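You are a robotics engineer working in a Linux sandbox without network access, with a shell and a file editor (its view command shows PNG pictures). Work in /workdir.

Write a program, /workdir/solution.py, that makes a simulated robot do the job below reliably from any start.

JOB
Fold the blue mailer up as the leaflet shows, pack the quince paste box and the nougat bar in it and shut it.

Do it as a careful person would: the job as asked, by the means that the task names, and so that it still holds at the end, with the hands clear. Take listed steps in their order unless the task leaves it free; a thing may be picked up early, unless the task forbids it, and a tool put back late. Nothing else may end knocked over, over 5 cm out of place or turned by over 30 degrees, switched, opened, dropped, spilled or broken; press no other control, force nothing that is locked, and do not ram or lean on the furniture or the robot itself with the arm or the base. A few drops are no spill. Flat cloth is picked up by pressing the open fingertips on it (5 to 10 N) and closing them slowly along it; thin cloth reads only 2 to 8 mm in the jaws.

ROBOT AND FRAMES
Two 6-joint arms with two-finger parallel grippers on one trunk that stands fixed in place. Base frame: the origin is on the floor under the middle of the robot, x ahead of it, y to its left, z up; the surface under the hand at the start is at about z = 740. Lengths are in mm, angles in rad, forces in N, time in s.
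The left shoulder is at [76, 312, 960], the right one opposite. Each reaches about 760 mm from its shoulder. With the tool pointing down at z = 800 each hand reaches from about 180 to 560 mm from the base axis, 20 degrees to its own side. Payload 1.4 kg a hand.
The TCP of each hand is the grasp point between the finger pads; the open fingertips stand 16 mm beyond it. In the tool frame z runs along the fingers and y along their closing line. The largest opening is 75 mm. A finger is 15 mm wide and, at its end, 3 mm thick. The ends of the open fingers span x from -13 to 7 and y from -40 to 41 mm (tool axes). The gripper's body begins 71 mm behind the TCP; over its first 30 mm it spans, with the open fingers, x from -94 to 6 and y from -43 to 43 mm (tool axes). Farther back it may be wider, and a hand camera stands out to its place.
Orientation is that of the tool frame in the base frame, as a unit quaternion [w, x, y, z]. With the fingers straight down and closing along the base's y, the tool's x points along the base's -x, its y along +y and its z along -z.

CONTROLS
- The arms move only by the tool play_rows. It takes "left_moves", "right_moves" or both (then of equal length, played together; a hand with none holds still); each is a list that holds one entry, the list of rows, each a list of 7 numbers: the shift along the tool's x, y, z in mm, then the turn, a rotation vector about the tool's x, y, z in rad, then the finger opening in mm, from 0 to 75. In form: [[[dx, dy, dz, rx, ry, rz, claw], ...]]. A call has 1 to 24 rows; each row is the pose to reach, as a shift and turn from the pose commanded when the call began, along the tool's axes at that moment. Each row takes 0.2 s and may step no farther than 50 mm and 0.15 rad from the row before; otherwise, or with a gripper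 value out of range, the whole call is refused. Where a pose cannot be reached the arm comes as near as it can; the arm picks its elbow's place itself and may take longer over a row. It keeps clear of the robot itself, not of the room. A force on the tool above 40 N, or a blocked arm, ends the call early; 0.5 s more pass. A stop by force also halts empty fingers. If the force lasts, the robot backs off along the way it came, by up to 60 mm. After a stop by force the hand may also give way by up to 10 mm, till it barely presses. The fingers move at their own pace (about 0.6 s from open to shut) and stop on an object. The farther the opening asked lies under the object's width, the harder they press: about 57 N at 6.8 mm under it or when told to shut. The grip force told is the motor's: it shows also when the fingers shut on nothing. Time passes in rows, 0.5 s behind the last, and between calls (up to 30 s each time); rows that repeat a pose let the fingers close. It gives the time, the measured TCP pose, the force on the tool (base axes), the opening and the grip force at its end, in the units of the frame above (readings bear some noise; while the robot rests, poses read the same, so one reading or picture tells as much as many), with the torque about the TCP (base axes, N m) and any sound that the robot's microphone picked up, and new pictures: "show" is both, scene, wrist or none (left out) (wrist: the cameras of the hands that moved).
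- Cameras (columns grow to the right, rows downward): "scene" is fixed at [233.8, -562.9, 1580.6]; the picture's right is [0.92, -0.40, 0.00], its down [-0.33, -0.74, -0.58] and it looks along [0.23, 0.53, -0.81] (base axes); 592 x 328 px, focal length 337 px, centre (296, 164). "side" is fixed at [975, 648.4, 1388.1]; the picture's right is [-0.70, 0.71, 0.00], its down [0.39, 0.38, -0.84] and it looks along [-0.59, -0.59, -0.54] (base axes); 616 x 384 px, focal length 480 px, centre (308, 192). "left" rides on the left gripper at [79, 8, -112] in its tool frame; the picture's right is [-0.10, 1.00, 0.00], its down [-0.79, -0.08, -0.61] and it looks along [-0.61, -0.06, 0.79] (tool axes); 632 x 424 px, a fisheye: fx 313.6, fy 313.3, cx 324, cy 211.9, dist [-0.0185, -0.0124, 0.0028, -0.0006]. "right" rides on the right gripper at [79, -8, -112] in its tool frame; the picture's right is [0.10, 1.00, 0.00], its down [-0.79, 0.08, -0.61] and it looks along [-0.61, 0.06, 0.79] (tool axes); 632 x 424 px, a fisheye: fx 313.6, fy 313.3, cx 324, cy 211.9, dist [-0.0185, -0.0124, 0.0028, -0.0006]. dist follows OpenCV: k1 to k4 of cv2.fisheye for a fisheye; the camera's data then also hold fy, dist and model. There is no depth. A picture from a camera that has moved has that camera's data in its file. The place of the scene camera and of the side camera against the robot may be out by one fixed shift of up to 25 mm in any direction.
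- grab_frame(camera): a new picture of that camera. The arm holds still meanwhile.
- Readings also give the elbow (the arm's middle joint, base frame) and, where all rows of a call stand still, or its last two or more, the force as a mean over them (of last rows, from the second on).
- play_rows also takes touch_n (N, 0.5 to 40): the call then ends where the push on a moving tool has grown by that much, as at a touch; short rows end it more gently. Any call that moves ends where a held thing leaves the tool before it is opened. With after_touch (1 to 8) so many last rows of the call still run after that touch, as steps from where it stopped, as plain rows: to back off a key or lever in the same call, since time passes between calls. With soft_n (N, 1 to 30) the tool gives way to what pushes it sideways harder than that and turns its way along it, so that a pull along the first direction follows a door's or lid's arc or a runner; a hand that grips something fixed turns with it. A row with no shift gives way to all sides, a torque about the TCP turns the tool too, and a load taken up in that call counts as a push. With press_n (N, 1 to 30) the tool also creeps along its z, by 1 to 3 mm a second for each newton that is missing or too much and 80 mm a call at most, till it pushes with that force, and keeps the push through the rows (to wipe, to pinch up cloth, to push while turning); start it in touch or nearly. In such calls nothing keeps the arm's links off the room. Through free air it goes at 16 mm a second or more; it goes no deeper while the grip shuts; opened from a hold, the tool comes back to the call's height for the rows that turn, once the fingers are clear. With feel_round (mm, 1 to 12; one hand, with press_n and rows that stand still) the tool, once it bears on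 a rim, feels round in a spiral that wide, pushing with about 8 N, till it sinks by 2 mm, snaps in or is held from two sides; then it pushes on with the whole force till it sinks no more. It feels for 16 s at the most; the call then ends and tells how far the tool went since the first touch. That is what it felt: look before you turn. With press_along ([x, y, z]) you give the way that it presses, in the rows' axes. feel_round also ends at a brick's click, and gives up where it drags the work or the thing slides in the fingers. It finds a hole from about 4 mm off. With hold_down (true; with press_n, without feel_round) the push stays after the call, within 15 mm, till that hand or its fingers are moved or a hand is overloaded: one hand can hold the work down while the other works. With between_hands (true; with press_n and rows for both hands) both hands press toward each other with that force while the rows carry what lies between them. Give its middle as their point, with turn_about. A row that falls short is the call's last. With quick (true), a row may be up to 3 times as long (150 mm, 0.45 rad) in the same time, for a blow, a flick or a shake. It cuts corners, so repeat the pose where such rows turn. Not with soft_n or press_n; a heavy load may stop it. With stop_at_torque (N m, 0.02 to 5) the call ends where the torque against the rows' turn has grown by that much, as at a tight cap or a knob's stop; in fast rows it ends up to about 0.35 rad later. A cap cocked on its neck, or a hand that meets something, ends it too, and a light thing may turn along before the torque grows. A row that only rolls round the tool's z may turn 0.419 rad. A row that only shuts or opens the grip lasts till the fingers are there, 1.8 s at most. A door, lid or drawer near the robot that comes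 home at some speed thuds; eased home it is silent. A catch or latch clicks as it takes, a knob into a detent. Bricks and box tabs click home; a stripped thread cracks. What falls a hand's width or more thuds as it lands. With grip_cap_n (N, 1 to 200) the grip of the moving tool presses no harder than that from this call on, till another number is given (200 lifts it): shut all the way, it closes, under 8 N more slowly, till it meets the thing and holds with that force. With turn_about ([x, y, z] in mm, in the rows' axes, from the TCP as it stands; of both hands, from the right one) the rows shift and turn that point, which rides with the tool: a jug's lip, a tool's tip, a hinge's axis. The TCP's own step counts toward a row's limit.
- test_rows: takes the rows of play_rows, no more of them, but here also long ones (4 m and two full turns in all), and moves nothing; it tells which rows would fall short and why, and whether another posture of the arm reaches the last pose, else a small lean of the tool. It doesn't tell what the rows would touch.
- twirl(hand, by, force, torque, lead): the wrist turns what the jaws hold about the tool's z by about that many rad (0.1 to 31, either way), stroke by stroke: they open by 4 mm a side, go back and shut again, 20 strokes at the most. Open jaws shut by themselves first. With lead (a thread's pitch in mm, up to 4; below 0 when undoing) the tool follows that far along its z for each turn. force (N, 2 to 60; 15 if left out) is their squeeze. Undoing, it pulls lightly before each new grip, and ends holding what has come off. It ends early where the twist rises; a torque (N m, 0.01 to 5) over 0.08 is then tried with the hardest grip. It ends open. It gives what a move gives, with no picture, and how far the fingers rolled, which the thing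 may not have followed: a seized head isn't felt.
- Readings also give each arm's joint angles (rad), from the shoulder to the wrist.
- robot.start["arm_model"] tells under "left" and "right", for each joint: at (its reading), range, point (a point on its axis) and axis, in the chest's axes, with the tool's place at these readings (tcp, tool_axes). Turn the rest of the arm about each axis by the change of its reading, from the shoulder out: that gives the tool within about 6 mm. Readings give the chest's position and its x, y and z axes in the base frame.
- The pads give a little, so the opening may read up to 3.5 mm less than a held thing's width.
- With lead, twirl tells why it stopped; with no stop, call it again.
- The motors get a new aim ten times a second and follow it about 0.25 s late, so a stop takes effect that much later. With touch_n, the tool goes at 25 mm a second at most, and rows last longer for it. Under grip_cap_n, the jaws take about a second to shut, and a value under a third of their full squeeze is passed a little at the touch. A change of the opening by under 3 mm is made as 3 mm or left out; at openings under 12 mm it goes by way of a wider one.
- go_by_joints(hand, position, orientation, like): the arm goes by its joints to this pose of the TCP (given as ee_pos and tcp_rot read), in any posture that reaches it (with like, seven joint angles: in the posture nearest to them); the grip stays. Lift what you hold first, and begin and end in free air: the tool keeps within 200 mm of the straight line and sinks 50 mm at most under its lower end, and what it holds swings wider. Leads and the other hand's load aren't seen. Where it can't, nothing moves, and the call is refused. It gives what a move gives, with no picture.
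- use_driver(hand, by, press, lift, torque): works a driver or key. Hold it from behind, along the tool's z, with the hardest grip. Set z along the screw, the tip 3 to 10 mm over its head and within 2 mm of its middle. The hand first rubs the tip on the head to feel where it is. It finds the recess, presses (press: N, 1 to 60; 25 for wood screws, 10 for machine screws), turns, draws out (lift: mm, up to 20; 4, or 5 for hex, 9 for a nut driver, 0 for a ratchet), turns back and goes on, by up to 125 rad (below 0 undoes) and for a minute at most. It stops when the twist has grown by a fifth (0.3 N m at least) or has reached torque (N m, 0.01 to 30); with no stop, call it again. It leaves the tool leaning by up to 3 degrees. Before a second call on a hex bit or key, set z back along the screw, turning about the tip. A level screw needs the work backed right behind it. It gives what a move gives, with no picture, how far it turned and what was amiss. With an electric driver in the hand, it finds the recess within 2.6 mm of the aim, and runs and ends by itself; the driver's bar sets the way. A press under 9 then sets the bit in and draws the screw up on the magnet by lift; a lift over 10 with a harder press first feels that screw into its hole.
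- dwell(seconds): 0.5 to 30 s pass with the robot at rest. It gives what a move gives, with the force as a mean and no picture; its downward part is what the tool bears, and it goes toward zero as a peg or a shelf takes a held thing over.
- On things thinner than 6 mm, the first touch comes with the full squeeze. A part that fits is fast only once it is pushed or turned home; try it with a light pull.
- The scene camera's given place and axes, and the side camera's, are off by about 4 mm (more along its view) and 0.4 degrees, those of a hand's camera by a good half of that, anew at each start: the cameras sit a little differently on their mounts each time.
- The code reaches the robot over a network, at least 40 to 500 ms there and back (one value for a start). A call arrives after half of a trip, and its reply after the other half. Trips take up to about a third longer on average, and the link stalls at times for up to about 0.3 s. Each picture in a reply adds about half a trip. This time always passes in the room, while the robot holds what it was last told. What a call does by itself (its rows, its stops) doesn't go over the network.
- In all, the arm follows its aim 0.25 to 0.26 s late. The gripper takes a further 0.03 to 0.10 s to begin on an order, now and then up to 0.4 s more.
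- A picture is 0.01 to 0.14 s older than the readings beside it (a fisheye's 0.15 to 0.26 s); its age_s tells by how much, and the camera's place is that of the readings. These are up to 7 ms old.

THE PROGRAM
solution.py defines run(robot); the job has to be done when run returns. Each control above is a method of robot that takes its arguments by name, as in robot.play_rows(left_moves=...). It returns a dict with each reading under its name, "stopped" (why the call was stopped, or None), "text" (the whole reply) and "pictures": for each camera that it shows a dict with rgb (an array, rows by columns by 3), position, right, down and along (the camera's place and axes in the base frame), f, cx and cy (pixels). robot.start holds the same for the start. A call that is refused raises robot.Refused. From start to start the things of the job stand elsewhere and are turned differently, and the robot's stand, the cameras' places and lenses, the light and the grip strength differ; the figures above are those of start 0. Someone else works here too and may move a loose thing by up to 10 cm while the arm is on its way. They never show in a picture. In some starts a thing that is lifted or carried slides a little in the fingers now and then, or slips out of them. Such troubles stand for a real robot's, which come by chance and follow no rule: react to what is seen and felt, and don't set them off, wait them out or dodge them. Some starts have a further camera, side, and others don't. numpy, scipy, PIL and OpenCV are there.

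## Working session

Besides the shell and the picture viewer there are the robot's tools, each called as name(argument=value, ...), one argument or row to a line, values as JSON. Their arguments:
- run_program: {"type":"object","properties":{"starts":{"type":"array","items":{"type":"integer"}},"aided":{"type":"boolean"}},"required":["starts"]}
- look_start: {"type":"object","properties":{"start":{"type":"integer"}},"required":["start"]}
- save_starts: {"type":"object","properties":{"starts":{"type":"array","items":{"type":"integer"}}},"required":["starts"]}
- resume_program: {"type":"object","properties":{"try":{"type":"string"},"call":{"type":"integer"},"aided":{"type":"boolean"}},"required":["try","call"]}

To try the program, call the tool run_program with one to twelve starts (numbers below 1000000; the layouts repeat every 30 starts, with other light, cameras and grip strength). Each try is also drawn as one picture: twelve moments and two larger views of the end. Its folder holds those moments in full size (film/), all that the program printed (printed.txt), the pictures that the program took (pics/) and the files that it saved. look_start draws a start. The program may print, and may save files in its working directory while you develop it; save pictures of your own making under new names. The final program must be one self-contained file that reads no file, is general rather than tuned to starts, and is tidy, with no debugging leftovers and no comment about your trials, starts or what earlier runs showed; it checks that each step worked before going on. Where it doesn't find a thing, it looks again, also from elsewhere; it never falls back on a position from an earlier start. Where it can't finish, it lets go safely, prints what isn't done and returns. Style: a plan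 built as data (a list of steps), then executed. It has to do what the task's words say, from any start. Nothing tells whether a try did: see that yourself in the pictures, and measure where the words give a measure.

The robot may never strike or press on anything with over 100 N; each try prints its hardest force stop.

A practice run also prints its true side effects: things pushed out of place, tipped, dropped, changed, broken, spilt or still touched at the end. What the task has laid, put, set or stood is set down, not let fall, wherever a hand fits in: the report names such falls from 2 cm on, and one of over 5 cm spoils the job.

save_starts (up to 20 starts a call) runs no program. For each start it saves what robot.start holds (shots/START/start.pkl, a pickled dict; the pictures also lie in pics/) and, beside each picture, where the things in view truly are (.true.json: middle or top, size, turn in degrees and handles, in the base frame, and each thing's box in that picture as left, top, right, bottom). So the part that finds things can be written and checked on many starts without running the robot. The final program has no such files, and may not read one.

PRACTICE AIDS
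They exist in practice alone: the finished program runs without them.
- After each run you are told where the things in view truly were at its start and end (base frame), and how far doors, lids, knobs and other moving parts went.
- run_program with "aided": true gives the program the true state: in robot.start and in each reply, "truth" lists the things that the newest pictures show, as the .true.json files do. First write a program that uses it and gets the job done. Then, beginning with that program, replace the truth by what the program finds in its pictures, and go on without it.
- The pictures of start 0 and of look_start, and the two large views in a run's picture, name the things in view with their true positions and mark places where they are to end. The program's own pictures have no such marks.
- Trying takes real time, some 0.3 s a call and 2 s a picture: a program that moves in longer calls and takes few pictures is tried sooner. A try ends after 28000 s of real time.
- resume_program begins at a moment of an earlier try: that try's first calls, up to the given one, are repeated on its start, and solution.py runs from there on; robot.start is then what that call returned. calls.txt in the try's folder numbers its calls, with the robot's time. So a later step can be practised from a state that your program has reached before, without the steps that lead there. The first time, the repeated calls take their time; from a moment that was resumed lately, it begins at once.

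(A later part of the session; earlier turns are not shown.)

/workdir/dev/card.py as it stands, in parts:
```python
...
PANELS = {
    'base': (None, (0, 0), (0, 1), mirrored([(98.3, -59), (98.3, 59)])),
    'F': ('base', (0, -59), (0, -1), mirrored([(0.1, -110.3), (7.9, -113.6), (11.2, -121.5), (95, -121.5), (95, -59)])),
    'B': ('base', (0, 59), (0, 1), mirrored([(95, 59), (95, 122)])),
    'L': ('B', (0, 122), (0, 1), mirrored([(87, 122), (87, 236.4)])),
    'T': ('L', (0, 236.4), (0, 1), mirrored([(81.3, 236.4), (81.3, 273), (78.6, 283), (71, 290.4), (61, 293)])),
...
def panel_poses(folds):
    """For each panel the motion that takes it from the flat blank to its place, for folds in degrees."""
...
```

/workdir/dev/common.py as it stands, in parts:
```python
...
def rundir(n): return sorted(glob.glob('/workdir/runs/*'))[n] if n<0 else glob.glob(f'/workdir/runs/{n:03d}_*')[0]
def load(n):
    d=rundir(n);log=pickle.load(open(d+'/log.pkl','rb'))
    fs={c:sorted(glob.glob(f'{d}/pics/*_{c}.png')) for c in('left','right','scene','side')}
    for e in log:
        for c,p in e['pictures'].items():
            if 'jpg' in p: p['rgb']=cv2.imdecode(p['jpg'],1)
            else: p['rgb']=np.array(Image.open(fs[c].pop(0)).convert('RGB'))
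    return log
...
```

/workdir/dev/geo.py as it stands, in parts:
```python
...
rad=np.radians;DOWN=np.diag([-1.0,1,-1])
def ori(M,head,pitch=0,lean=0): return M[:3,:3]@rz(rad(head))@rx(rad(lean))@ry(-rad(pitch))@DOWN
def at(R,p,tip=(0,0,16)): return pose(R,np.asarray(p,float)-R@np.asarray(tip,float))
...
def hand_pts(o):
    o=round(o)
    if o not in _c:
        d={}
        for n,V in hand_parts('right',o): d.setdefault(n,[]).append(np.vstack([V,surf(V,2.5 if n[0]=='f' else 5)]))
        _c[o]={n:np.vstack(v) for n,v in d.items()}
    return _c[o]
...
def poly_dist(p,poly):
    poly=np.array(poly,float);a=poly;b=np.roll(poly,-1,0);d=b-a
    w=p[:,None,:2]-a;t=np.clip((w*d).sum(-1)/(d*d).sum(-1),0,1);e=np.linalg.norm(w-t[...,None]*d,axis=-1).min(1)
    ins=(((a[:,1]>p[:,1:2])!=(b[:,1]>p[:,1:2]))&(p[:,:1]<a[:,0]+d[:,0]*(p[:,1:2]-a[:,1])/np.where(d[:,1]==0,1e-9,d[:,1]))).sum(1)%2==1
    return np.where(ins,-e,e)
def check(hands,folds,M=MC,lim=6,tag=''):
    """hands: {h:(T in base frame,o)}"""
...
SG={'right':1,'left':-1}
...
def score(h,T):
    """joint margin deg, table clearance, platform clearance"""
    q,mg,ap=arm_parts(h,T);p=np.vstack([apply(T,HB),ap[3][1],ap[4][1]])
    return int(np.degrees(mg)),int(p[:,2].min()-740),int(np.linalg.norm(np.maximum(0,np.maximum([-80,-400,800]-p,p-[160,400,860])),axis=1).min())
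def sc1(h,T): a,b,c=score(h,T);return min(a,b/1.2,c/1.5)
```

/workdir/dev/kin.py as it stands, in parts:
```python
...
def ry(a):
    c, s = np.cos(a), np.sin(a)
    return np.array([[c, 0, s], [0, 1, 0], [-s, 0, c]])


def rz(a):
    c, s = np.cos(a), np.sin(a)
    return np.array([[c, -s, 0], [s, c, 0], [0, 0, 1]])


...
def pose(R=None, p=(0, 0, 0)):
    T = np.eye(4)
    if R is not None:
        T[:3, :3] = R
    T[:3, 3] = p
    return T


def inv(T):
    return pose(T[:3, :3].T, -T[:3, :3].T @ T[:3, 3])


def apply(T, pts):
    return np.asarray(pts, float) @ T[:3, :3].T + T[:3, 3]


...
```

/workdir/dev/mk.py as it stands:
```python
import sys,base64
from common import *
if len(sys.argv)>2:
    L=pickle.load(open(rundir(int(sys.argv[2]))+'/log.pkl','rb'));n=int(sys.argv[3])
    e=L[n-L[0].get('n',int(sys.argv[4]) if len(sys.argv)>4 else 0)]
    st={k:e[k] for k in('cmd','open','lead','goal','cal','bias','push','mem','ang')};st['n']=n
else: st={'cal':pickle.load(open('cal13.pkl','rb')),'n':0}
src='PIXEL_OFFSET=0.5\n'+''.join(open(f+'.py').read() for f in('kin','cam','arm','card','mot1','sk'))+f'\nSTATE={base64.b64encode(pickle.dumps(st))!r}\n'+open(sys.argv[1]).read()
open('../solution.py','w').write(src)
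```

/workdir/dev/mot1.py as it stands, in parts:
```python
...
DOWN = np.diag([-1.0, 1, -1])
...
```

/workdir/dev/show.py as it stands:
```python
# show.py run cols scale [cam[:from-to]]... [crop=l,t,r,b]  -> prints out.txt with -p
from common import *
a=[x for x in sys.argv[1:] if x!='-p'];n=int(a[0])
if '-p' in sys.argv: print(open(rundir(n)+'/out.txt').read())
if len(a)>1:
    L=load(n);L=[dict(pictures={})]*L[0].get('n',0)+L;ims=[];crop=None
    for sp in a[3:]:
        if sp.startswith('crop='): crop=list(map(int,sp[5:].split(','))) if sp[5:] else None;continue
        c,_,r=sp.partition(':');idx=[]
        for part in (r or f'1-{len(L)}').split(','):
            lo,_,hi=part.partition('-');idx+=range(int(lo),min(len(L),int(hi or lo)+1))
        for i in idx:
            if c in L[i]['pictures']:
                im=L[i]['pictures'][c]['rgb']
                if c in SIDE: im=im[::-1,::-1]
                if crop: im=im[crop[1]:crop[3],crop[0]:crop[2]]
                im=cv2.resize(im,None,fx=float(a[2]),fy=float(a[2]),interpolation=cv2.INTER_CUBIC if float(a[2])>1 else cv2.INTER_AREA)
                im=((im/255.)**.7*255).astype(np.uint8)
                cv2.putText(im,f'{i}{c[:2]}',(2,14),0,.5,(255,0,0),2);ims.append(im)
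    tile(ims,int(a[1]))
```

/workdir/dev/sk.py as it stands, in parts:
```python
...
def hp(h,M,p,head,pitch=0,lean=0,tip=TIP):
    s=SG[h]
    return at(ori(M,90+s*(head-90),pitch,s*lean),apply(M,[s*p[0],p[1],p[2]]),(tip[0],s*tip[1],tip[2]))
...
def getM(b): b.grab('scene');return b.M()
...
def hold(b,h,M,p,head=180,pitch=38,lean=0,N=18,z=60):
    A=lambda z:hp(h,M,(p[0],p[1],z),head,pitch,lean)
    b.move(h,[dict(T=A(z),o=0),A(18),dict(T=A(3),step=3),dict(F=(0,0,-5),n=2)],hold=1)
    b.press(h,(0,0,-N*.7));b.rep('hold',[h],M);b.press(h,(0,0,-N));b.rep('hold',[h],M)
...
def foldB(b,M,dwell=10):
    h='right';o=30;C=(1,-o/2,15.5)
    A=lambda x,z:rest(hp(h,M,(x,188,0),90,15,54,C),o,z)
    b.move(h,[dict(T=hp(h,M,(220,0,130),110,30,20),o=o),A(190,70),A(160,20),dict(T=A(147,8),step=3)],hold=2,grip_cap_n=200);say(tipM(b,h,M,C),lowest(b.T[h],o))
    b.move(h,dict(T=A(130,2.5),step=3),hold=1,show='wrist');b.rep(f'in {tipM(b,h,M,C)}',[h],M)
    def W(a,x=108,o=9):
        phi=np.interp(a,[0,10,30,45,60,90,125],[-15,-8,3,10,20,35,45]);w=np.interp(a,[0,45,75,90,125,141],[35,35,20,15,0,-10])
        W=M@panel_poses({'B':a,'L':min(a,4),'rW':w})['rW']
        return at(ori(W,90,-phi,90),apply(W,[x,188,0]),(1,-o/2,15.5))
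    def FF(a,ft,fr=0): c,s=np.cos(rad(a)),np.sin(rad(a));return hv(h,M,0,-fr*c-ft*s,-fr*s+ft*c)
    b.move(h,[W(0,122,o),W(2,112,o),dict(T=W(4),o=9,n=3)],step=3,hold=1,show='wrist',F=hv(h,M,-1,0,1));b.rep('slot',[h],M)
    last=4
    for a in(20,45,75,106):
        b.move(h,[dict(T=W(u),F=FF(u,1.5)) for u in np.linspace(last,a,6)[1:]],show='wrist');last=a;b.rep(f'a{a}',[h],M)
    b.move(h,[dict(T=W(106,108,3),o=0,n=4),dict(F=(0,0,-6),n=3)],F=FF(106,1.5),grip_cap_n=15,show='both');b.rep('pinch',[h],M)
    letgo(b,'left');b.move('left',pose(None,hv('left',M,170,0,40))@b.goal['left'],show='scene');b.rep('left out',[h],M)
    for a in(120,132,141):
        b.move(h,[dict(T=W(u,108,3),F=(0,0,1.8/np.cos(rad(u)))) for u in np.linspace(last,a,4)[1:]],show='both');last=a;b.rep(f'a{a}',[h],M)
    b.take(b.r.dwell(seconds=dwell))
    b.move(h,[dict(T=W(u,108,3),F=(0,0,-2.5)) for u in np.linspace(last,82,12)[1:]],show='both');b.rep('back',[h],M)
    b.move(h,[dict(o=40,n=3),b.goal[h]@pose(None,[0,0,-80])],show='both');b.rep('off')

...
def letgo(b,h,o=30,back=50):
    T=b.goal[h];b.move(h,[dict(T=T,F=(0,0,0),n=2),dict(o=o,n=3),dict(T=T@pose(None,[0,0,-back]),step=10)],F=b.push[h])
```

resume_program(
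  try="023_start13",
  call=81,
  aided=true,
)

```text
start 13: the program ran to its end; ended at 318 s after 24 calls; force stops 0; side effects: none; picture: runs/024_start13/film.png
truly, at the start (base frame, mm): blue mailer middle [440.0, -37.0, 741.0], turned -93.0 degrees; quince paste box middle [431.0, 290.0, 749.0], turned 40.0 degrees; blue mailer inside top [444.0, -37.0, 743.0], turned -93.0 degrees; nougat bar middle [467.0, -312.0, 748.0], turned 39.0 degrees; blue mailer left front ear middle [357.0, 89.0, 741.0], turned to -0.0 degrees (shut 90.0, open 0.0); blue mailer left wall top middle [449.0, 128.0, 741.0], turned to 0.0 degrees (shut 90.0, open 0.0); blue mailer left outer wall middle [447.0, 93.0, 741.0], turned to -0.0 degrees (shut 90.0, open 0.0); blue mailer left inner wall middle [451.0, 162.0, 741.0], turned to 0.0 degrees (shut 90.0, open 0.0); blue mailer front wall middle [350.0, -32.0, 741.0], turned to 0.0 degrees (shut 90.0, open 0.0); blue mailer left back ear middle [535.0, 79.0, 741.0], turned to 0.0 degrees (shut 90.0, open 0.0); blue mailer right front ear middle [344.0, -153.0, 741.0], turned to -0.0 degrees (shut 90.0, open 0.0); blue mailer back wall middle [530.0, -42.0, 741.0], turned to -0.0 degrees (shut 90.0, open 0.0); blue mailer right outer wall middle [433.0, -167.0, 741.0], turned to -0.0 degrees (shut 90.0, open 0.0); blue mailer left lid wing middle [626.0, 63.0, 741.0], turned to 0.0 degrees (shut 90.0, open 0.0); blue mailer right inner wall middle [429.0, -236.0, 741.0], turned to 0.0 degrees (shut 90.0, open 0.0); blue mailer right wall top middle [431.0, -201.0, 741.0], turned to 0.0 degrees (shut 90.0, open 0.0)
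truly, at the end (base frame, mm): blue mailer middle [393.0, 99.0, 742.0], turned -132.0 degrees; quince paste box middle [433.0, 293.0, 749.0], turned 40.0 degrees; blue mailer inside top [396.0, 97.0, 743.0], turned -132.0 degrees; nougat bar middle [467.0, -312.0, 748.0], turned 39.0 degrees; blue mailer left front ear middle [426.0, 233.0, 771.0], turned to -2.3 degrees (shut 90.0, open 0.0); blue mailer right lid wing middle [430.0, -83.0, 792.0], turned to -0.5 degrees (shut 90.0, open 0.0); blue mailer tuck flap middle [535.0, -29.0, 866.0], turned to -1.4 degrees (shut 90.0, open 0.0); blue mailer front wall middle [345.0, 142.0, 772.0], turned to 81.1 degrees (shut 90.0, open 0.0); blue mailer left outer wall middle [480.0, 196.0, 742.0], turned to 0.4 degrees (shut 90.0, open 0.0); blue mailer left wall top middle [503.0, 222.0, 742.0], turned to 0.7 degrees (shut 90.0, open 0.0); blue mailer left inner wall middle [525.0, 245.0, 753.0], turned to 20.2 degrees (shut 90.0, open 0.0); blue mailer right back ear middle [377.0, -50.0, 742.0], turned to 0.5 degrees (shut 90.0, open 0.0); blue mailer lid middle [504.0, -1.0, 792.0], turned to 61.2 degrees (shut 90.0, open 0.0); blue mailer right inner wall middle [260.0, -47.0, 751.0], turned to 18.0 degrees (shut 90.0, open 0.0); blue mailer left back ear middle [540.0, 129.0, 742.0], turned to 1.3 degrees (shut 90.0, open 0.0); blue mailer right wall top middle [282.0, -23.0, 742.0], turned to 0.3 degrees (shut 90.0, open 0.0)
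truly, parts that move: blue mailer left front ear turns from 90 (shut) to 0 (open) degrees: -0 at the start, -15.1 to -0 on the way, -2.3 at the end; blue mailer left wall top turns from 90 (shut) to 0 (open) degrees: 0 at the start, 0 to 4.4 on the way, 0.7 at the end; blue mailer left outer wall turns from 90 (shut) to 0 (open) degrees: -0 at the start, -0 to 3 on the way, 0.4 at the end; blue mailer left inner wall turns from 90 (shut) to 0 (open) degrees: 0 at the start, 0 to 25.9 on the way, 20.2 at the end; blue mailer front wall turns from 90 (shut) to 0 (open) degrees: 0 at the start, 0 to 143.7 on the way, 81.1 at the end; blue mailer left back ear turns from 90 (shut) to 0 (open) degrees: 0 at the start, 0 to 1.4 on the way, 1.3 at the end; blue mailer right front ear turns from 90 (shut) to 0 (open) degrees: -0 at the start, -15.1 to -0 on the way, -2.2 at the end; blue mailer back wall turns from 90 (shut) to 0 (open) degrees: -0 at the start, -0.1 to 13.2 on the way, 1.2 at the end
```

```bash
cd /workdir/dev && python3 show.py -1 4 0.6 scene right -p
```

```text
84 swing 88 l(-44,-59,34) e(-5,1,-3) F(-1,-1,1) o2 | 409 -22 742 -55 0 lfe-2 lI20 F88 rfe-2 rI18 rW10
86 carry l(-40,-63,35) e(-1,-3,-2) F(0,-2,1) o2 | 406 42 743 -100 1 lT4 lO2 lI25
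87 hold l(-41,-65,32) e(-1,-2,-2) F(-1,1,9) o2 | 406 43 742 -100 0
[147.2 187.1  17.4] 13.943169264713674
91 in [132.  186.    9.7] r(123,187,22) e(2,-2,4) F(0,-2,1) o30 | 406 43 742 -100 0 rW14
92 slot r(101,184,33) e(-1,-3,3) F(0,2,-2) o10 | 406 43 747 -100 5 lI23 F94 rW24
93 a20 r(102,171,70) e(-1,-3,7) F(0,2,-1) o9 | 404 43 754 -100 13 lT1 lI21 F101 B3 rO2 L4 rW27
94 a45 r(102,139,119) e(0,2,13) F(-1,3,0) o9 | 401 44 765 -100 24 F112 B6 L7 rW35
95 a75 r(107,86,145) e(2,7,15) F(2,3,2) o10 | 398 44 771 -100 29 F118 B13 L26
96 a106 r(111,38,149) e(5,25,27) F(3,5,4) o10 | 392 45 779 -100 39 lfe-4 F128 L57
97 pinch r(116,44,143) e(9,28,20) F(1,3,6) o7 | 393 45 777 -100 37 F126 L61 rW30
99 left out r(125,10,105) e(19,-6,-18) F(0,1,1) o2 | 358 75 765 -116 22 lO1 F85 B8 L76 rW-6
100 a120 r(117,-30,92) e(10,-20,-18) F(0,0,0) o2 | 323 92 760 -117 21 rO-0 L91 rW-15
101 a132 r(116,-50,69) e(10,-21,-26) F(0,1,1) o2 | 300 95 749 -116 19 L106 rW-22
102 a141 r(113,-59,62) e(6,-17,-20) F(0,0,1) o2 | 283 94 741 -110 20 B6 L116
104 back r(118,57,111) e(12,-10,-19) F(1,-2,-1) o2 | 406 85 784 -119 24 B1 L62 rW1
105 off | 393 99 742 -132 0 F81
```

```bash
cd /workdir/dev && cat > g1.py <<'E'
from geo import *
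M=pose(rz(rad(-100)),[406,42,740])
for x,y,p,l in[(50,0,38,-15),(50,0,30,-18),(40,5,30,-20),(40,-5,30,-15)]:
    Wg=M@panel_poses({'B':106,'L':4,'rW':10})['rW'];T=at(ori(Wg,90,-40,90),apply(Wg,[108,188,1.5]),(1,0,15.5))
    check({'left':(hp('left',M,(x,y,3),180,p,l),0),'right':(T,9)},{'F':84,'B':106,'L':4,'rW':10},M,lim=15,tag=f'{x,y,p,l}')
E
python3 g1.py
cat > e13.py <<'E'
def exp(b):
    h='left';letgo(b,h);M=getM(b)
    hold(b,h,M,(40,5),pitch=30,lean=-20,N=20,z=90)
    foldB(b,M,30)
E
sed -i "s/letgo(b,'left');b.move('left',pose(None,hv('left',M,170,0,40))/release(b,'left',15);b.move('left',pose(None,hv('left',M,190,0,40))/" sk.py
python3 mk.py e13.py 24 86
```

```text
(50, 0, 38, -15) L q[-22, 33, 123, 0, 124, 76] m42 f+tip/table:3 f+tip/base:X48 f+/table:15 f+/base:12 f-tip/table:2 f-tip/base:X48 f-/table:13 f-/base:10 body/F:3 body/L:2 body/T:6 body/lfe:3 body/lW:5 motor/L:14 motor/lW:13 cam/table:28 w4/L:4 w4/T:0 w4/lW:6 R q[28, 7, 142, -22, 68, -40] m33 f+tip/rW:3 f+/rW:3 f-tip/rW:3 f-/rW:3 || 114
(50, 0, 30, -18) L q[-26, 32, 125, -2, 114, 73] m45 f+tip/table:3 f+tip/base:X48 f+/base:13 f-tip/table:2 f-tip/base:X50 f-/table:14 f-/base:11 body/F:X2 body/L:10 body/T:11 body/lfe:2 body/lW:11 cam/table:45 w4/L:3 w4/T:X19 w4/lW:11 R q[28, 7, 142, -22, 68, -40] m33 f+tip/rW:3 f+/rW:3 f-tip/rW:3 f-/rW:3 || 100
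(40, 5, 30, -20) L q[-28, 32, 125, -6, 113, 72] m46 f+tip/table:3 f+tip/base:X54 f+/base:13 f-tip/table:2 f-tip/base:X57 f-/table:14 f-/base:11 body/F:1 body/L:10 body/T:12 body/lfe:9 body/lW:10 cam/table:43 w4/L:3 w4/T:X28 w4/lW:15 R q[28, 7, 142, -22, 68, -40] m33 f+tip/rW:3 f+/rW:3 f-tip/rW:3 f-/rW:3 || 90
(40, -5, 30, -15) L q[-28, 32, 122, 2, 114, 71] m47 f+tip/table:3 f+tip/base:X54 f+/base:13 f-tip/table:2 f-tip/base:X54 f-/table:14 f-/base:11 body/F:1 body/L:6 body/T:9 body/lfe:12 body/lW:10 w4/L:4 w4/T:X6 w4/lW:12 R q[28, 7, 142, -22, 68, -40] m33 f+tip/rW:3 f+/rW:3 f-tip/rW:3 f-/rW:3 || 90
```

resume_program(
  try="024_start13",
  call=86,
  aided=true,
)

```text
start 13: the program ran to its end; ended at 326 s after 23 calls; force stops 0; side effects: none; picture: runs/025_start13/film.png
truly, at the start (base frame, mm): blue mailer middle [440.0, -37.0, 741.0], turned -93.0 degrees; quince paste box middle [431.0, 290.0, 749.0], turned 40.0 degrees; blue mailer inside top [444.0, -37.0, 743.0], turned -93.0 degrees; nougat bar middle [467.0, -312.0, 748.0], turned 39.0 degrees; blue mailer left front ear middle [357.0, 89.0, 741.0], turned to -0.0 degrees (shut 90.0, open 0.0); blue mailer left wall top middle [449.0, 128.0, 741.0], turned to 0.0 degrees (shut 90.0, open 0.0); blue mailer left outer wall middle [447.0, 93.0, 741.0], turned to -0.0 degrees (shut 90.0, open 0.0); blue mailer left inner wall middle [451.0, 162.0, 741.0], turned to 0.0 degrees (shut 90.0, open 0.0); blue mailer front wall middle [350.0, -32.0, 741.0], turned to 0.0 degrees (shut 90.0, open 0.0); blue mailer left back ear middle [535.0, 79.0, 741.0], turned to 0.0 degrees (shut 90.0, open 0.0); blue mailer right front ear middle [344.0, -153.0, 741.0], turned to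 -0.0 degrees (shut 90.0, open 0.0); blue mailer back wall middle [530.0, -42.0, 741.0], turned to -0.0 degrees (shut 90.0, open 0.0); blue mailer right outer wall middle [433.0, -167.0, 741.0], turned to -0.0 degrees (shut 90.0, open 0.0); blue mailer left lid wing middle [626.0, 63.0, 741.0], turned to 0.0 degrees (shut 90.0, open 0.0); blue mailer right inner wall middle [429.0, -236.0, 741.0], turned to 0.0 degrees (shut 90.0, open 0.0); blue mailer right wall top middle [431.0, -201.0, 741.0], turned to 0.0 degrees (shut 90.0, open 0.0)
truly, at the end (base frame, mm): blue mailer middle [443.0, 57.0, 741.0], turned -112.0 degrees; quince paste box middle [432.0, 295.0, 749.0], turned 39.0 degrees; blue mailer inside top [447.0, 56.0, 743.0], turned -112.0 degrees; nougat bar middle [467.0, -312.0, 748.0], turned 39.0 degrees; blue mailer left front ear middle [424.0, 196.0, 769.0], turned to -1.2 degrees (shut 90.0, open 0.0); blue mailer left inner wall middle [519.0, 239.0, 753.0], turned to 20.6 degrees (shut 90.0, open 0.0); blue mailer right lid wing middle [473.0, -74.0, 861.0], turned to 2.1 degrees (shut 90.0, open 0.0); blue mailer left wall top middle [507.0, 209.0, 742.0], turned to 1.0 degrees (shut 90.0, open 0.0); blue mailer left outer wall middle [493.0, 177.0, 742.0], turned to 0.0 degrees (shut 90.0, open 0.0); blue mailer right back ear middle [457.0, -80.0, 771.0], turned to -0.6 degrees (shut 90.0, open 0.0); blue mailer left back ear middle [550.0, 144.0, 771.0], turned to -1.4 degrees (shut 90.0, open 0.0); blue mailer right inner wall middle [368.0, -125.0, 753.0], turned to 18.4 degrees (shut 90.0, open 0.0); blue mailer left lid wing middle [558.0, 129.0, 861.0], turned to 1.3 degrees (shut 90.0, open 0.0); blue mailer right wall top middle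 [380.0, -95.0, 742.0], turned to 0.6 degrees (shut 90.0, open 0.0); blue mailer tuck flap middle [528.0, 22.0, 945.0], turned to -1.4 degrees (shut 90.0, open 0.0); blue mailer right outer wall middle [394.0, -63.0, 742.0], turned to 0.5 degrees (shut 90.0, open 0.0)
truly, parts that move: blue mailer left front ear turns from 90 (shut) to 0 (open) degrees: -0 at the start, -2.2 to -0 on the way, -1.2 at the end; blue mailer left wall top turns from 90 (shut) to 0 (open) degrees: 0 at the start, 0 to 4.3 on the way, 1 at the end; blue mailer left outer wall turns from 90 (shut) to 0 (open) degrees: -0 at the start, -0 to 2.4 on the way, 0 at the end; blue mailer left inner wall turns from 90 (shut) to 0 (open) degrees: 0 at the start, 0 to 25.3 on the way, 20.6 at the end; blue mailer front wall turns from 90 (shut) to 0 (open) degrees: 0 at the start, 0 to 88.1 on the way, 67.6 at the end; blue mailer left back ear turns from 90 (shut) to 0 (open) degrees: 0 at the start, -1.4 to 1.3 on the way, -1.4 at the end; blue mailer right front ear turns from 90 (shut) to 0 (open) degrees: -0 at the start, -2.2 to -0 on the way, -2.1 at the end; blue mailer back wall turns from 90 (shut) to 0 (open) degrees: -0 at the start, -0 to 95.7 on the way, 95.7 at the end
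```

```bash
cd /workdir/dev && python3 show.py -1 4 0.6 scene right -p
```

```text
90 hold l(-36,0,4) e(-2,-2,-2) F(0,-1,15) o0 | 408 40 741 -99 0 lfe-2 lT4 lO2 lI25 F83 rfe-2 rI18 rW10
91 hold l(-37,-3,2) e(0,-3,-2) F(0,-1,19) o0 | 408 40 741 -99 0
[148.1 185.9  16. ] 12.541249998534227
94 in [133.  186.5  10. ] r(124,187,22) e(3,-2,4) F(1,-2,0) o30 | 408 40 741 -99 0 rW14
95 slot r(108,185,29) e(6,-1,0) F(0,3,-3) o10 | 408 41 741 -99 0 B4 L2 rW30
96 a20 r(107,171,58) e(5,-3,-5) F(0,3,-3) o10 | 408 41 741 -99 0 B14 L7 rW36
97 a45 r(109,132,101) e(7,-4,-5) F(1,3,-3) o10 | 408 41 741 -99 0 B40 L9
98 a75 r(113,75,124) e(8,-4,-6) F(1,3,-2) o10 | 408 41 741 -99 0 B68
99 a106 r(118,19,121) e(12,6,-2) F(2,4,1) o10 | 405 42 741 -102 0 B94 L7 rW27
100 pinch r(120,21,120) e(14,5,-3) F(2,1,5) o10 | 405 42 741 -102 0 rW24
103 left out r(119,17,118) e(12,1,-5) F(2,-1,6) o2 | 418 51 744 -108 2 lT1 lO1 lI21 F68 B96 rO2 L11 rW2
104 a120 r(112,-15,107) e(5,-5,-3) F(0,2,2) o2 | 417 51 743 -108 1 L6 rW-4
105 a132 r(107,-34,91) e(0,-4,-4) F(0,0,4) o2 | 418 52 743 -108 1 lI23 L4 rW-9
106 a141 r(108,-43,82) e(1,-1,0) F(-1,1,3) o2 | 416 51 744 -107 1 L10 rbe-3 rW-12
108 back r(115,67,124) e(9,1,-6) F(0,0,2) o2 | 446 57 746 -111 3 lI21 L2 rbe-1 rW7
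109 off | 443 57 741 -112 0 rW2
```

View /workdir/dev/m.png

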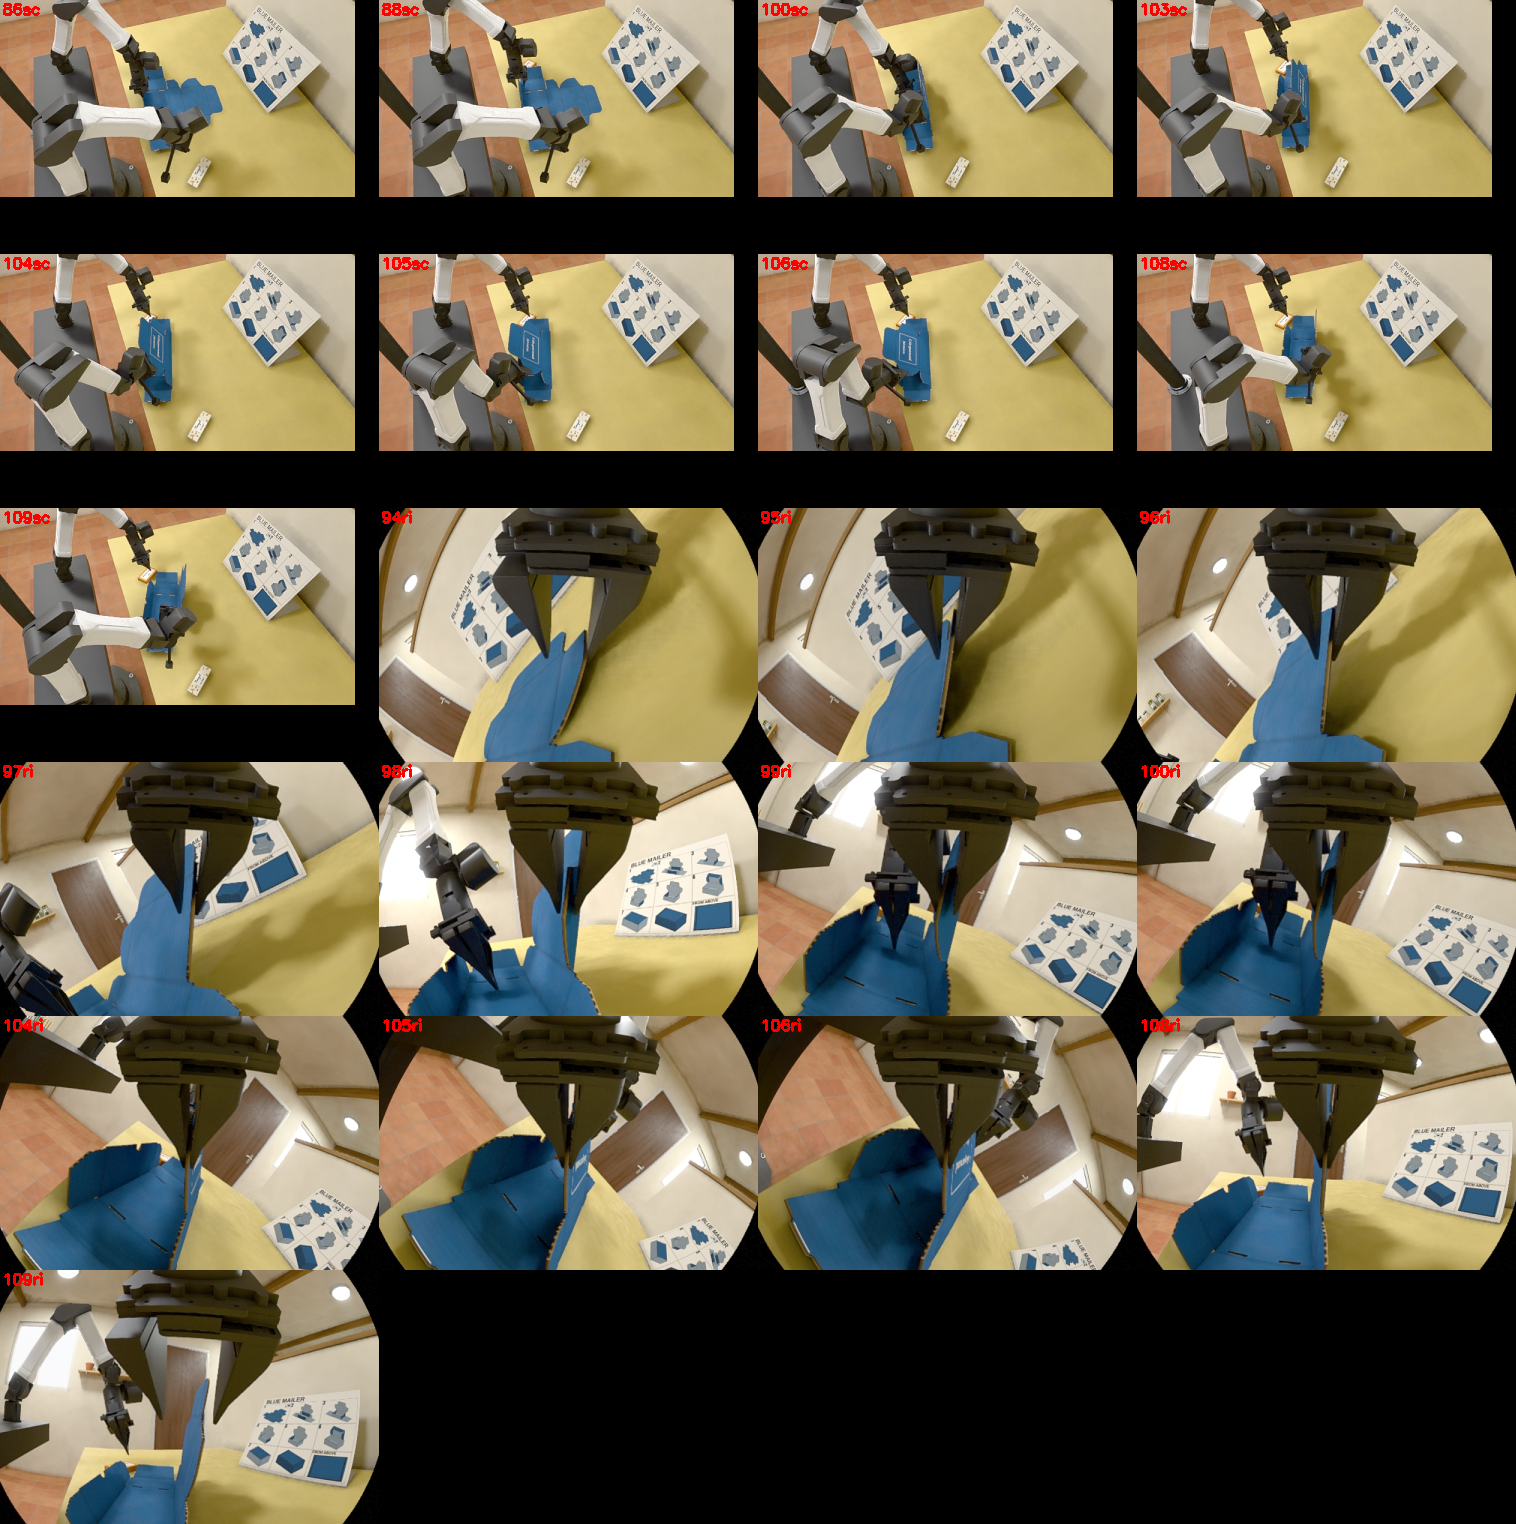

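```bash
cd /workdir/dev && python3 - <<'E'
from common import *
L=pickle.load(open(rundir(-1)+'/log.pkl','rb'))
for t in L[-1]['truth']: print({k:v for k,v in t.items() if k in('name','axis','pivot','now','centre')})
E
```

```text
{'name': 'blue mailer', 'centre': [443.0, 57.0, 741.0]}
{'name': 'quince paste box', 'centre': [432.0, 295.0, 749.0]}
{'name': 'blue mailer inside'}
{'name': 'nougat bar', 'centre': [467.0, -312.0, 748.0]}
{'name': 'blue mailer left front ear', 'centre': [424.0, 196.0, 769.0], 'axis': [0.35, -0.15, -0.92], 'pivot': [414.0, 172.0, 771.0], 'now': -1.2}
{'name': 'blue mailer left inner wall', 'centre': [519.0, 239.0, 753.0], 'axis': [0.92, -0.38, 0.0], 'pivot': [508.0, 212.0, 742.0], 'now': 20.6}
{'name': 'blue mailer right lid wing', 'centre': [473.0, -74.0, 861.0], 'axis': [-0.13, 0.05, -0.99], 'pivot': [482.0, -53.0, 859.0], 'now': 2.1}
{'name': 'blue mailer left wall top', 'centre': [507.0, 209.0, 742.0], 'axis': [0.92, -0.38, 0.0], 'pivot': [505.0, 206.0, 742.0], 'now': 1.0}
{'name': 'blue mailer left outer wall', 'centre': [493.0, 177.0, 742.0], 'axis': [0.92, -0.38, 0.0], 'pivot': [481.0, 148.0, 741.0], 'now': 0.0}
{'name': 'blue mailer right back ear', 'centre': [457.0, -80.0, 771.0], 'axis': [-0.16, 0.07, -0.98], 'pivot': [467.0, -55.0, 773.0], 'now': -0.6}
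{'name': 'blue mailer left back ear', 'centre': [550.0, 144.0, 771.0], 'axis': [0.16, -0.07, 0.98], 'pivot': [540.0, 120.0, 773.0], 'now': -1.4}
{'name': 'blue mailer right inner wall', 'centre': [368.0, -125.0, 753.0], 'axis': [-0.92, 0.38, 0.0], 'pivot': [379.0, -98.0, 742.0], 'now': 18.4}
{'name': 'blue mailer left lid wing', 'centre': [558.0, 129.0, 861.0], 'axis': [0.13, -0.05, 0.99], 'pivot': [549.0, 108.0, 859.0], 'now': 1.3}
{'name': 'blue mailer right wall top', 'centre': [380.0, -95.0, 742.0], 'axis': [-0.92, 0.38, 0.0], 'pivot': [382.0, -92.0, 742.0], 'now': 0.6}
{'name': 'blue mailer tuck flap', 'centre': [528.0, 22.0, 945.0], 'axis': [-0.38, -0.92, 0.0], 'pivot': [523.0, 24.0, 917.0], 'now': -1.4}
{'name': 'blue mailer right outer wall', 'centre': [394.0, -63.0, 742.0], 'axis': [-0.92, 0.38, 0.0], 'pivot': [406.0, -34.0, 741.0], 'now': 0.5}
```

```bash
cd /workdir/dev && cat > g1.py <<'E'
from geo import *
M=pose(rz(rad(-92)),[420,20,740])
base={'F':85,'B':83,'rI':19,'lI':19}
Lh=(hp('left',M,(65,-5,3),180,35,0),0)
def ear(e,a,head,pitch,lean,r=36,off=5,z=32):
    s=1 if e=='rbe' else -1;c,n=np.cos(rad(a)),np.sin(rad(a))
    return hp('right',M,(95+r*c+off*n,s*(62-r*n+off*c),z),head,pitch,lean,(1,0,15.5))
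for e,hs,p,l in[('rbe',(270,255,235),0,-50),('rbe',(225,225,215),35,-40),('rfe',(180,180,180),40,0)]:
    for a,hd in zip((-10,30,90,145),(hs[0],*hs)):
        check({'right':(ear(e,a,hd,p,l),0),**({'left':Lh} if a>140 else{})},{**base,e:a},M,lim=12,tag=f'{e} {a}')
E
python3 g1.py | sed 's/ L q.*||/ ||/'
```

```text
rbe -10 R q[8, 44, 109, 16, 41, -165] m-47 f+tip/rbe:X18 f+/rbe:X6 f-tip/rbe:X20 f-/rbe:X6
rbe 30 R q[8, 40, 117, 11, 41, -164] m-46 f+tip/rbe:X14 f+/rbe:X1 f-tip/rbe:X17 f-/rbe:X5
rbe 90 R q[18, 34, 135, -24, 51, -132] m-14 f+tip/rbe:2 f+/rfe:X1 f+/rbe:11 f-tip/rbe:0 f-/rfe:8 f-/rbe:7
rbe 145 R q[31, 36, 137, -40, 73, -104] m14 f+tip/rbe:2 f+/F:X9 f+/rfe:8 f-tip/rbe:0 f-/F:7 f-/rbe:11 body/F:4 body/rfe:X6 || 75
rbe -10 R q[9, 43, 104, 22, 40, -132] m-14 f+tip/rbe:X20 f+/rbe:X6 f-tip/rbe:X20 f-/rbe:X6
rbe 30 R q[10, 39, 112, 17, 40, -131] m-13 f+tip/rbe:X16 f+/rbe:X5 f-tip/rbe:X18 f-/rbe:X5
rbe 90 R q[15, 37, 118, 8, 41, -123] m-5 f+tip/rbe:2 f+/rbe:9 f-tip/rbe:0 f-/rbe:6
rbe 145 R q[21, 36, 122, -11, 48, -102] m16 f+tip/rbe:2 f+/rbe:11 f-tip/rbe:X22 f-/rbe:6 body/rW:12 || 84
rfe -10 R q[22, 22, 133, 7, 54, -60] m42 f+tip/rfe:1 f+/rfe:X1 f-tip/rfe:X17 f-/rfe:X6
rfe 30 R q[20, 25, 126, 11, 53, -62] m49 f+tip/rfe:X11 f+/rfe:X3 f-tip/rfe:X19 f-/rfe:X4
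rfe 90 R q[23, 30, 119, 12, 54, -59] m52 f+tip/rfe:X20 f+/rfe:X5 f-tip/rfe:X17 f-/rfe:X2
rfe 145 R q[28, 31, 118, 8, 56, -53] m54 f+tip/rfe:X18 f+/F:11 f+/rfe:X6 f-tip/rfe:1 f-/rfe:2 || 61
```

```bash
cd /workdir/dev && cat >> geo.py <<'E'
def hq(h,M,p,az,tilt,roll,tip=(1,0,15.5)):
    """hand leans by tilt toward azimuth az; roll 0: camera below"""
    s=SG[h];R=M[:3,:3]@rz(rad(90+s*(az+180-90)))@ry(-rad(tilt))@DOWN@rz(rad(s*roll))
    return at(R,apply(M,[s*p[0],p[1],p[2]]),(tip[0],s*tip[1],tip[2]))
_d={}
def clear(T,o,folds,M,skip=()):
    if o not in _d: _d[o]=np.vstack([p[::2] for p in hand_pts(o).values()])
    best=(40,'');PP=panel_poses(folds)
    for k,(_,_,_,poly) in PANELS.items():
        if k in skip: continue
        l=apply(inv(M@PP[k])@T,_d[o]);lo=np.min(poly,0)-best[0];hi=np.max(poly,0)+best[0]
        near=(abs(l[:,2]-1.5)<best[0]+1.5)&(l[:,:2]>lo).all(1)&(l[:,:2]<hi).all(1)
        if near.any(): best=min(best,(int(np.hypot(np.maximum(poly_dist(l[near],poly),0),np.maximum(abs(l[near,2]-1.5)-1.5,0)).min()),k))
    return best
E
cat > g1.py <<'E'
from geo import *
M=pose(rz(rad(-92)),[420,20,740])
base={'F':85,'B':86,'L':2,'rI':19,'lI':19,'rfe':75,'rW':5}
for a in(-20,20,55,90,120,140):
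    out=[]
    for az in(-40,-20,0):
      for tilt in(45,55):
        r=[]
        for roll in(-60,-30,0,30,60,90):
            T=hq('right',M,(95+36*np.cos(rad(a)),62-36*np.sin(rad(a)),34),az,tilt,roll)
            r.append(int(min(clear(T,0,base,M,['rbe'])[0],sc1('right',T))))
        out.append(f'{az},{tilt}:{r}'.replace(' ',''))
    print(a,*out)
E
python3 g1.py
```

```text
-20 -40,45:[8,0,0,0,11,14] -40,55:[14,0,0,0,27,27] -20,45:[8,0,0,0,15,18] -20,55:[18,0,0,11,18,27] 0,45:[-13,0,0,3,20,23] 0,55:[-14,0,0,15,29,30]
20 -40,45:[23,12,0,0,19,28] -40,55:[19,15,0,3,27,27] -20,45:[16,8,0,0,14,26] -20,55:[19,15,0,1,22,27] 0,45:[-12,3,0,0,11,21] 0,55:[-13,15,0,1,25,27]
55 -40,45:[12,24,0,0,11,28] -40,55:[8,13,10,0,23,27] -20,45:[12,19,2,0,0,19] -20,55:[12,15,9,0,14,27] 0,45:[-8,7,0,0,0,8] 0,55:[-9,15,5,0,8,24]
90 -40,45:[8,10,2,0,0,13] -40,55:[2,0,0,0,6,12] -20,45:[9,18,0,0,0,2] -20,55:[5,12,0,0,0,18] 0,45:[-4,0,0,0,0,0] 0,55:[-4,8,0,0,0,4]
120 -40,45:[11,10,0,0,0,3] -40,55:[2,1,1,0,0,5] -20,45:[15,9,0,0,0,0] -20,55:[8,0,0,0,0,0] 0,45:[-1,0,0,0,0,0] 0,55:[0,0,0,0,0,0]
140 -40,45:[15,17,0,0,0,0] -40,55:[5,4,2,0,0,6] -20,45:[11,1,0,0,0,0] -20,55:[13,0,0,0,0,0] 0,45:[0,0,0,0,0,0] 0,55:[0,0,0,0,0,0]
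```

```bash
cd /workdir/dev && cat > g1.py <<'E'
from geo import *
M=pose(rz(rad(-92)),[420,20,740])
base={'F':85,'B':86,'L':2,'rI':19,'lI':19,'rfe':0,'rW':5}
for a in(-20,20,55,90,140):
    out=[]
    for az in(-70,-55,-40,-25):
      for tilt in(25,35,45,55):
        for roll in(-90,-75,-60,-45,-30):
            T=hq('right',M,(95+36*np.cos(rad(a)),62-36*np.sin(rad(a)),36),az,tilt,roll);s=sc1('right',T)
            if s>8:
                c=clear(T,0,base,M,['rbe']);out.append((int(min(c[0],s)),az,tilt,roll,c[1] if c[0]<s else ''))
    print(a,*[str(x).replace(' ','') for x in sorted(out)[::-1][:9]])
E
python3 g1.py
```

```text
-20 (18,-25,55,-60,'rW') (14,-40,55,-75,'rfe') (13,-40,55,-60,'rW') (13,-40,45,-75,'rW') (13,-55,55,-75,'F') (11,-55,45,-75,'rW') (10,-70,45,-90,'B') (9,-25,55,-75,'') (9,-55,45,-90,'rfe')
20 (29,-40,45,-60,'rO') (26,-40,55,-60,'rfe') (25,-25,55,-60,'') (25,-55,45,-60,'rW') (24,-25,55,-45,'') (24,-40,55,-45,'') (23,-25,45,-60,'') (23,-40,45,-75,'F') (22,-40,45,-45,'rW')
55 (30,-55,35,-75,'F') (29,-40,45,-60,'rO') (29,-55,35,-45,'B') (29,-55,35,-60,'rO') (28,-25,55,-60,'') (28,-25,45,-45,'rO') (28,-40,45,-30,'rO') (28,-40,45,-45,'rO') (28,-70,35,-60,'rfe')
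90 (30,-70,25,-75,'B') (29,-40,35,-60,'base') (29,-55,35,-45,'base') (28,-55,35,-60,'rfe') (28,-55,25,-75,'rW') (26,-25,45,-60,'rW') (26,-40,35,-45,'rW') (26,-55,35,-75,'F') (25,-40,35,-30,'L')
140 (18,-40,45,-30,'B') (18,-55,45,-45,'F') (18,-55,35,-45,'B') (18,-70,35,-60,'B') (17,-40,45,-45,'B') (17,-55,45,-30,'rfe') (17,-55,45,-60,'B') (17,-55,35,-60,'B') (17,-55,35,-75,'B')
```

```bash
cd /workdir/dev && cat >> geo.py <<'E'
def swept(T,o,folds,M,k):
    """range of fold angles of panel k that the hand occupies"""
    _,pt,way,poly=PANELS[k];l=apply(inv(M@panel_poses({**folds,k:0})[k])@T,np.vstack(list(hand_pts(o).values())))-[*pt,1.5]
    w=np.array(way,float);u=l[:,:2]@w;r=np.hypot(u,l[:,2]);f=l[:,:2]+np.outer(r-u,w)+pt
    a=(np.degrees(np.arctan2(l[:,2],u))+120)%360-120;m=poly_dist(f,poly)<0
    return (int(a[m].min()),int(a[m].max())) if m.any() else None
E
cat > g1.py <<'E'
from geo import *
M=pose(rz(rad(-92)),[420,20,740])
base={'F':85,'B':83,'L':2,'rI':19,'lI':19,'rfe':0,'rW':5}
for a,o in[(-45,(-28,54,-60)),(-30,(-28,54,-60)),(20,(-38,48,-58)),(90,(-42,42,-50)),(130,(-50,42,-45)),(140,(-50,42,-45))]:
    T=hq('right',M,(95+36*np.cos(rad(a)),63-36*np.sin(rad(a)),34),*o);print(a,swept(T,0,base,M,'rbe'),clear(T,0,base,M,['rbe']))
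T=hq('right',M,(128,80,34),-28,54,-60);print(swept(T,0,base,M,'rbe'))
for o in[(0,55,90),(0,55,70),(-15,55,-55),(-20,55,-60)]:
  for x in(135,170):
    T=hq('right',M,(x,84,34),*o);print(o,swept(T,0,base,M,'rbe'),clear(T,0,base,M,['rbe']),score('right',T))
for a,o in[(-25,(0,35,0)),(45,(0,35,0)),(90,(0,35,0)),(130,(0,35,0)),(130,(15,30,0))]:
    T=hq('right',M,(95+36*np.cos(rad(a)),-62+36*np.sin(rad(a)),34),*o);print(a,swept(T,0,base,M,'rfe'),clear(T,0,{**base,'rbe':78},M,['rfe']))
E
python3 g1.py
```

```text
-45 (-47, 42) (6, 'rW')
-30 (-34, 40) (14, 'rW')
20 (10, 60) (26, 'rO')
90 (66, 103) (25, 'rfe')
130 (93, 136) (22, 'B')
140 (99, 146) (18, 'B')
(-31, 37)
(0, 55, 90) (-36, -15) (34, 'rO') (33, 48, 235)
(0, 55, 90) None (34, 'rI') (33, 48, 234)
(0, 55, 70) (-36, -13) (33, 'rO') (33, 49, 233)
(0, 55, 70) None (34, 'rI') (33, 49, 231)
(-15, 55, -55) (-32, 10) (18, 'rW') (14, 35, 208)
(-15, 55, -55) None (30, 'rI') (7, 35, 215)
(-20, 55, -60) (-32, 17) (20, 'rW') (16, 40, 189)
(-20, 55, -60) None (29, 'rI') (10, 40, 196)
-25 (-38, -7) (21, 'F')
45 (22, 63) (23, 'F')
90 (47, 107) (27, 'F')
130 (79, 142) (15, 'F')
130 (84, 145) (17, 'F')
```

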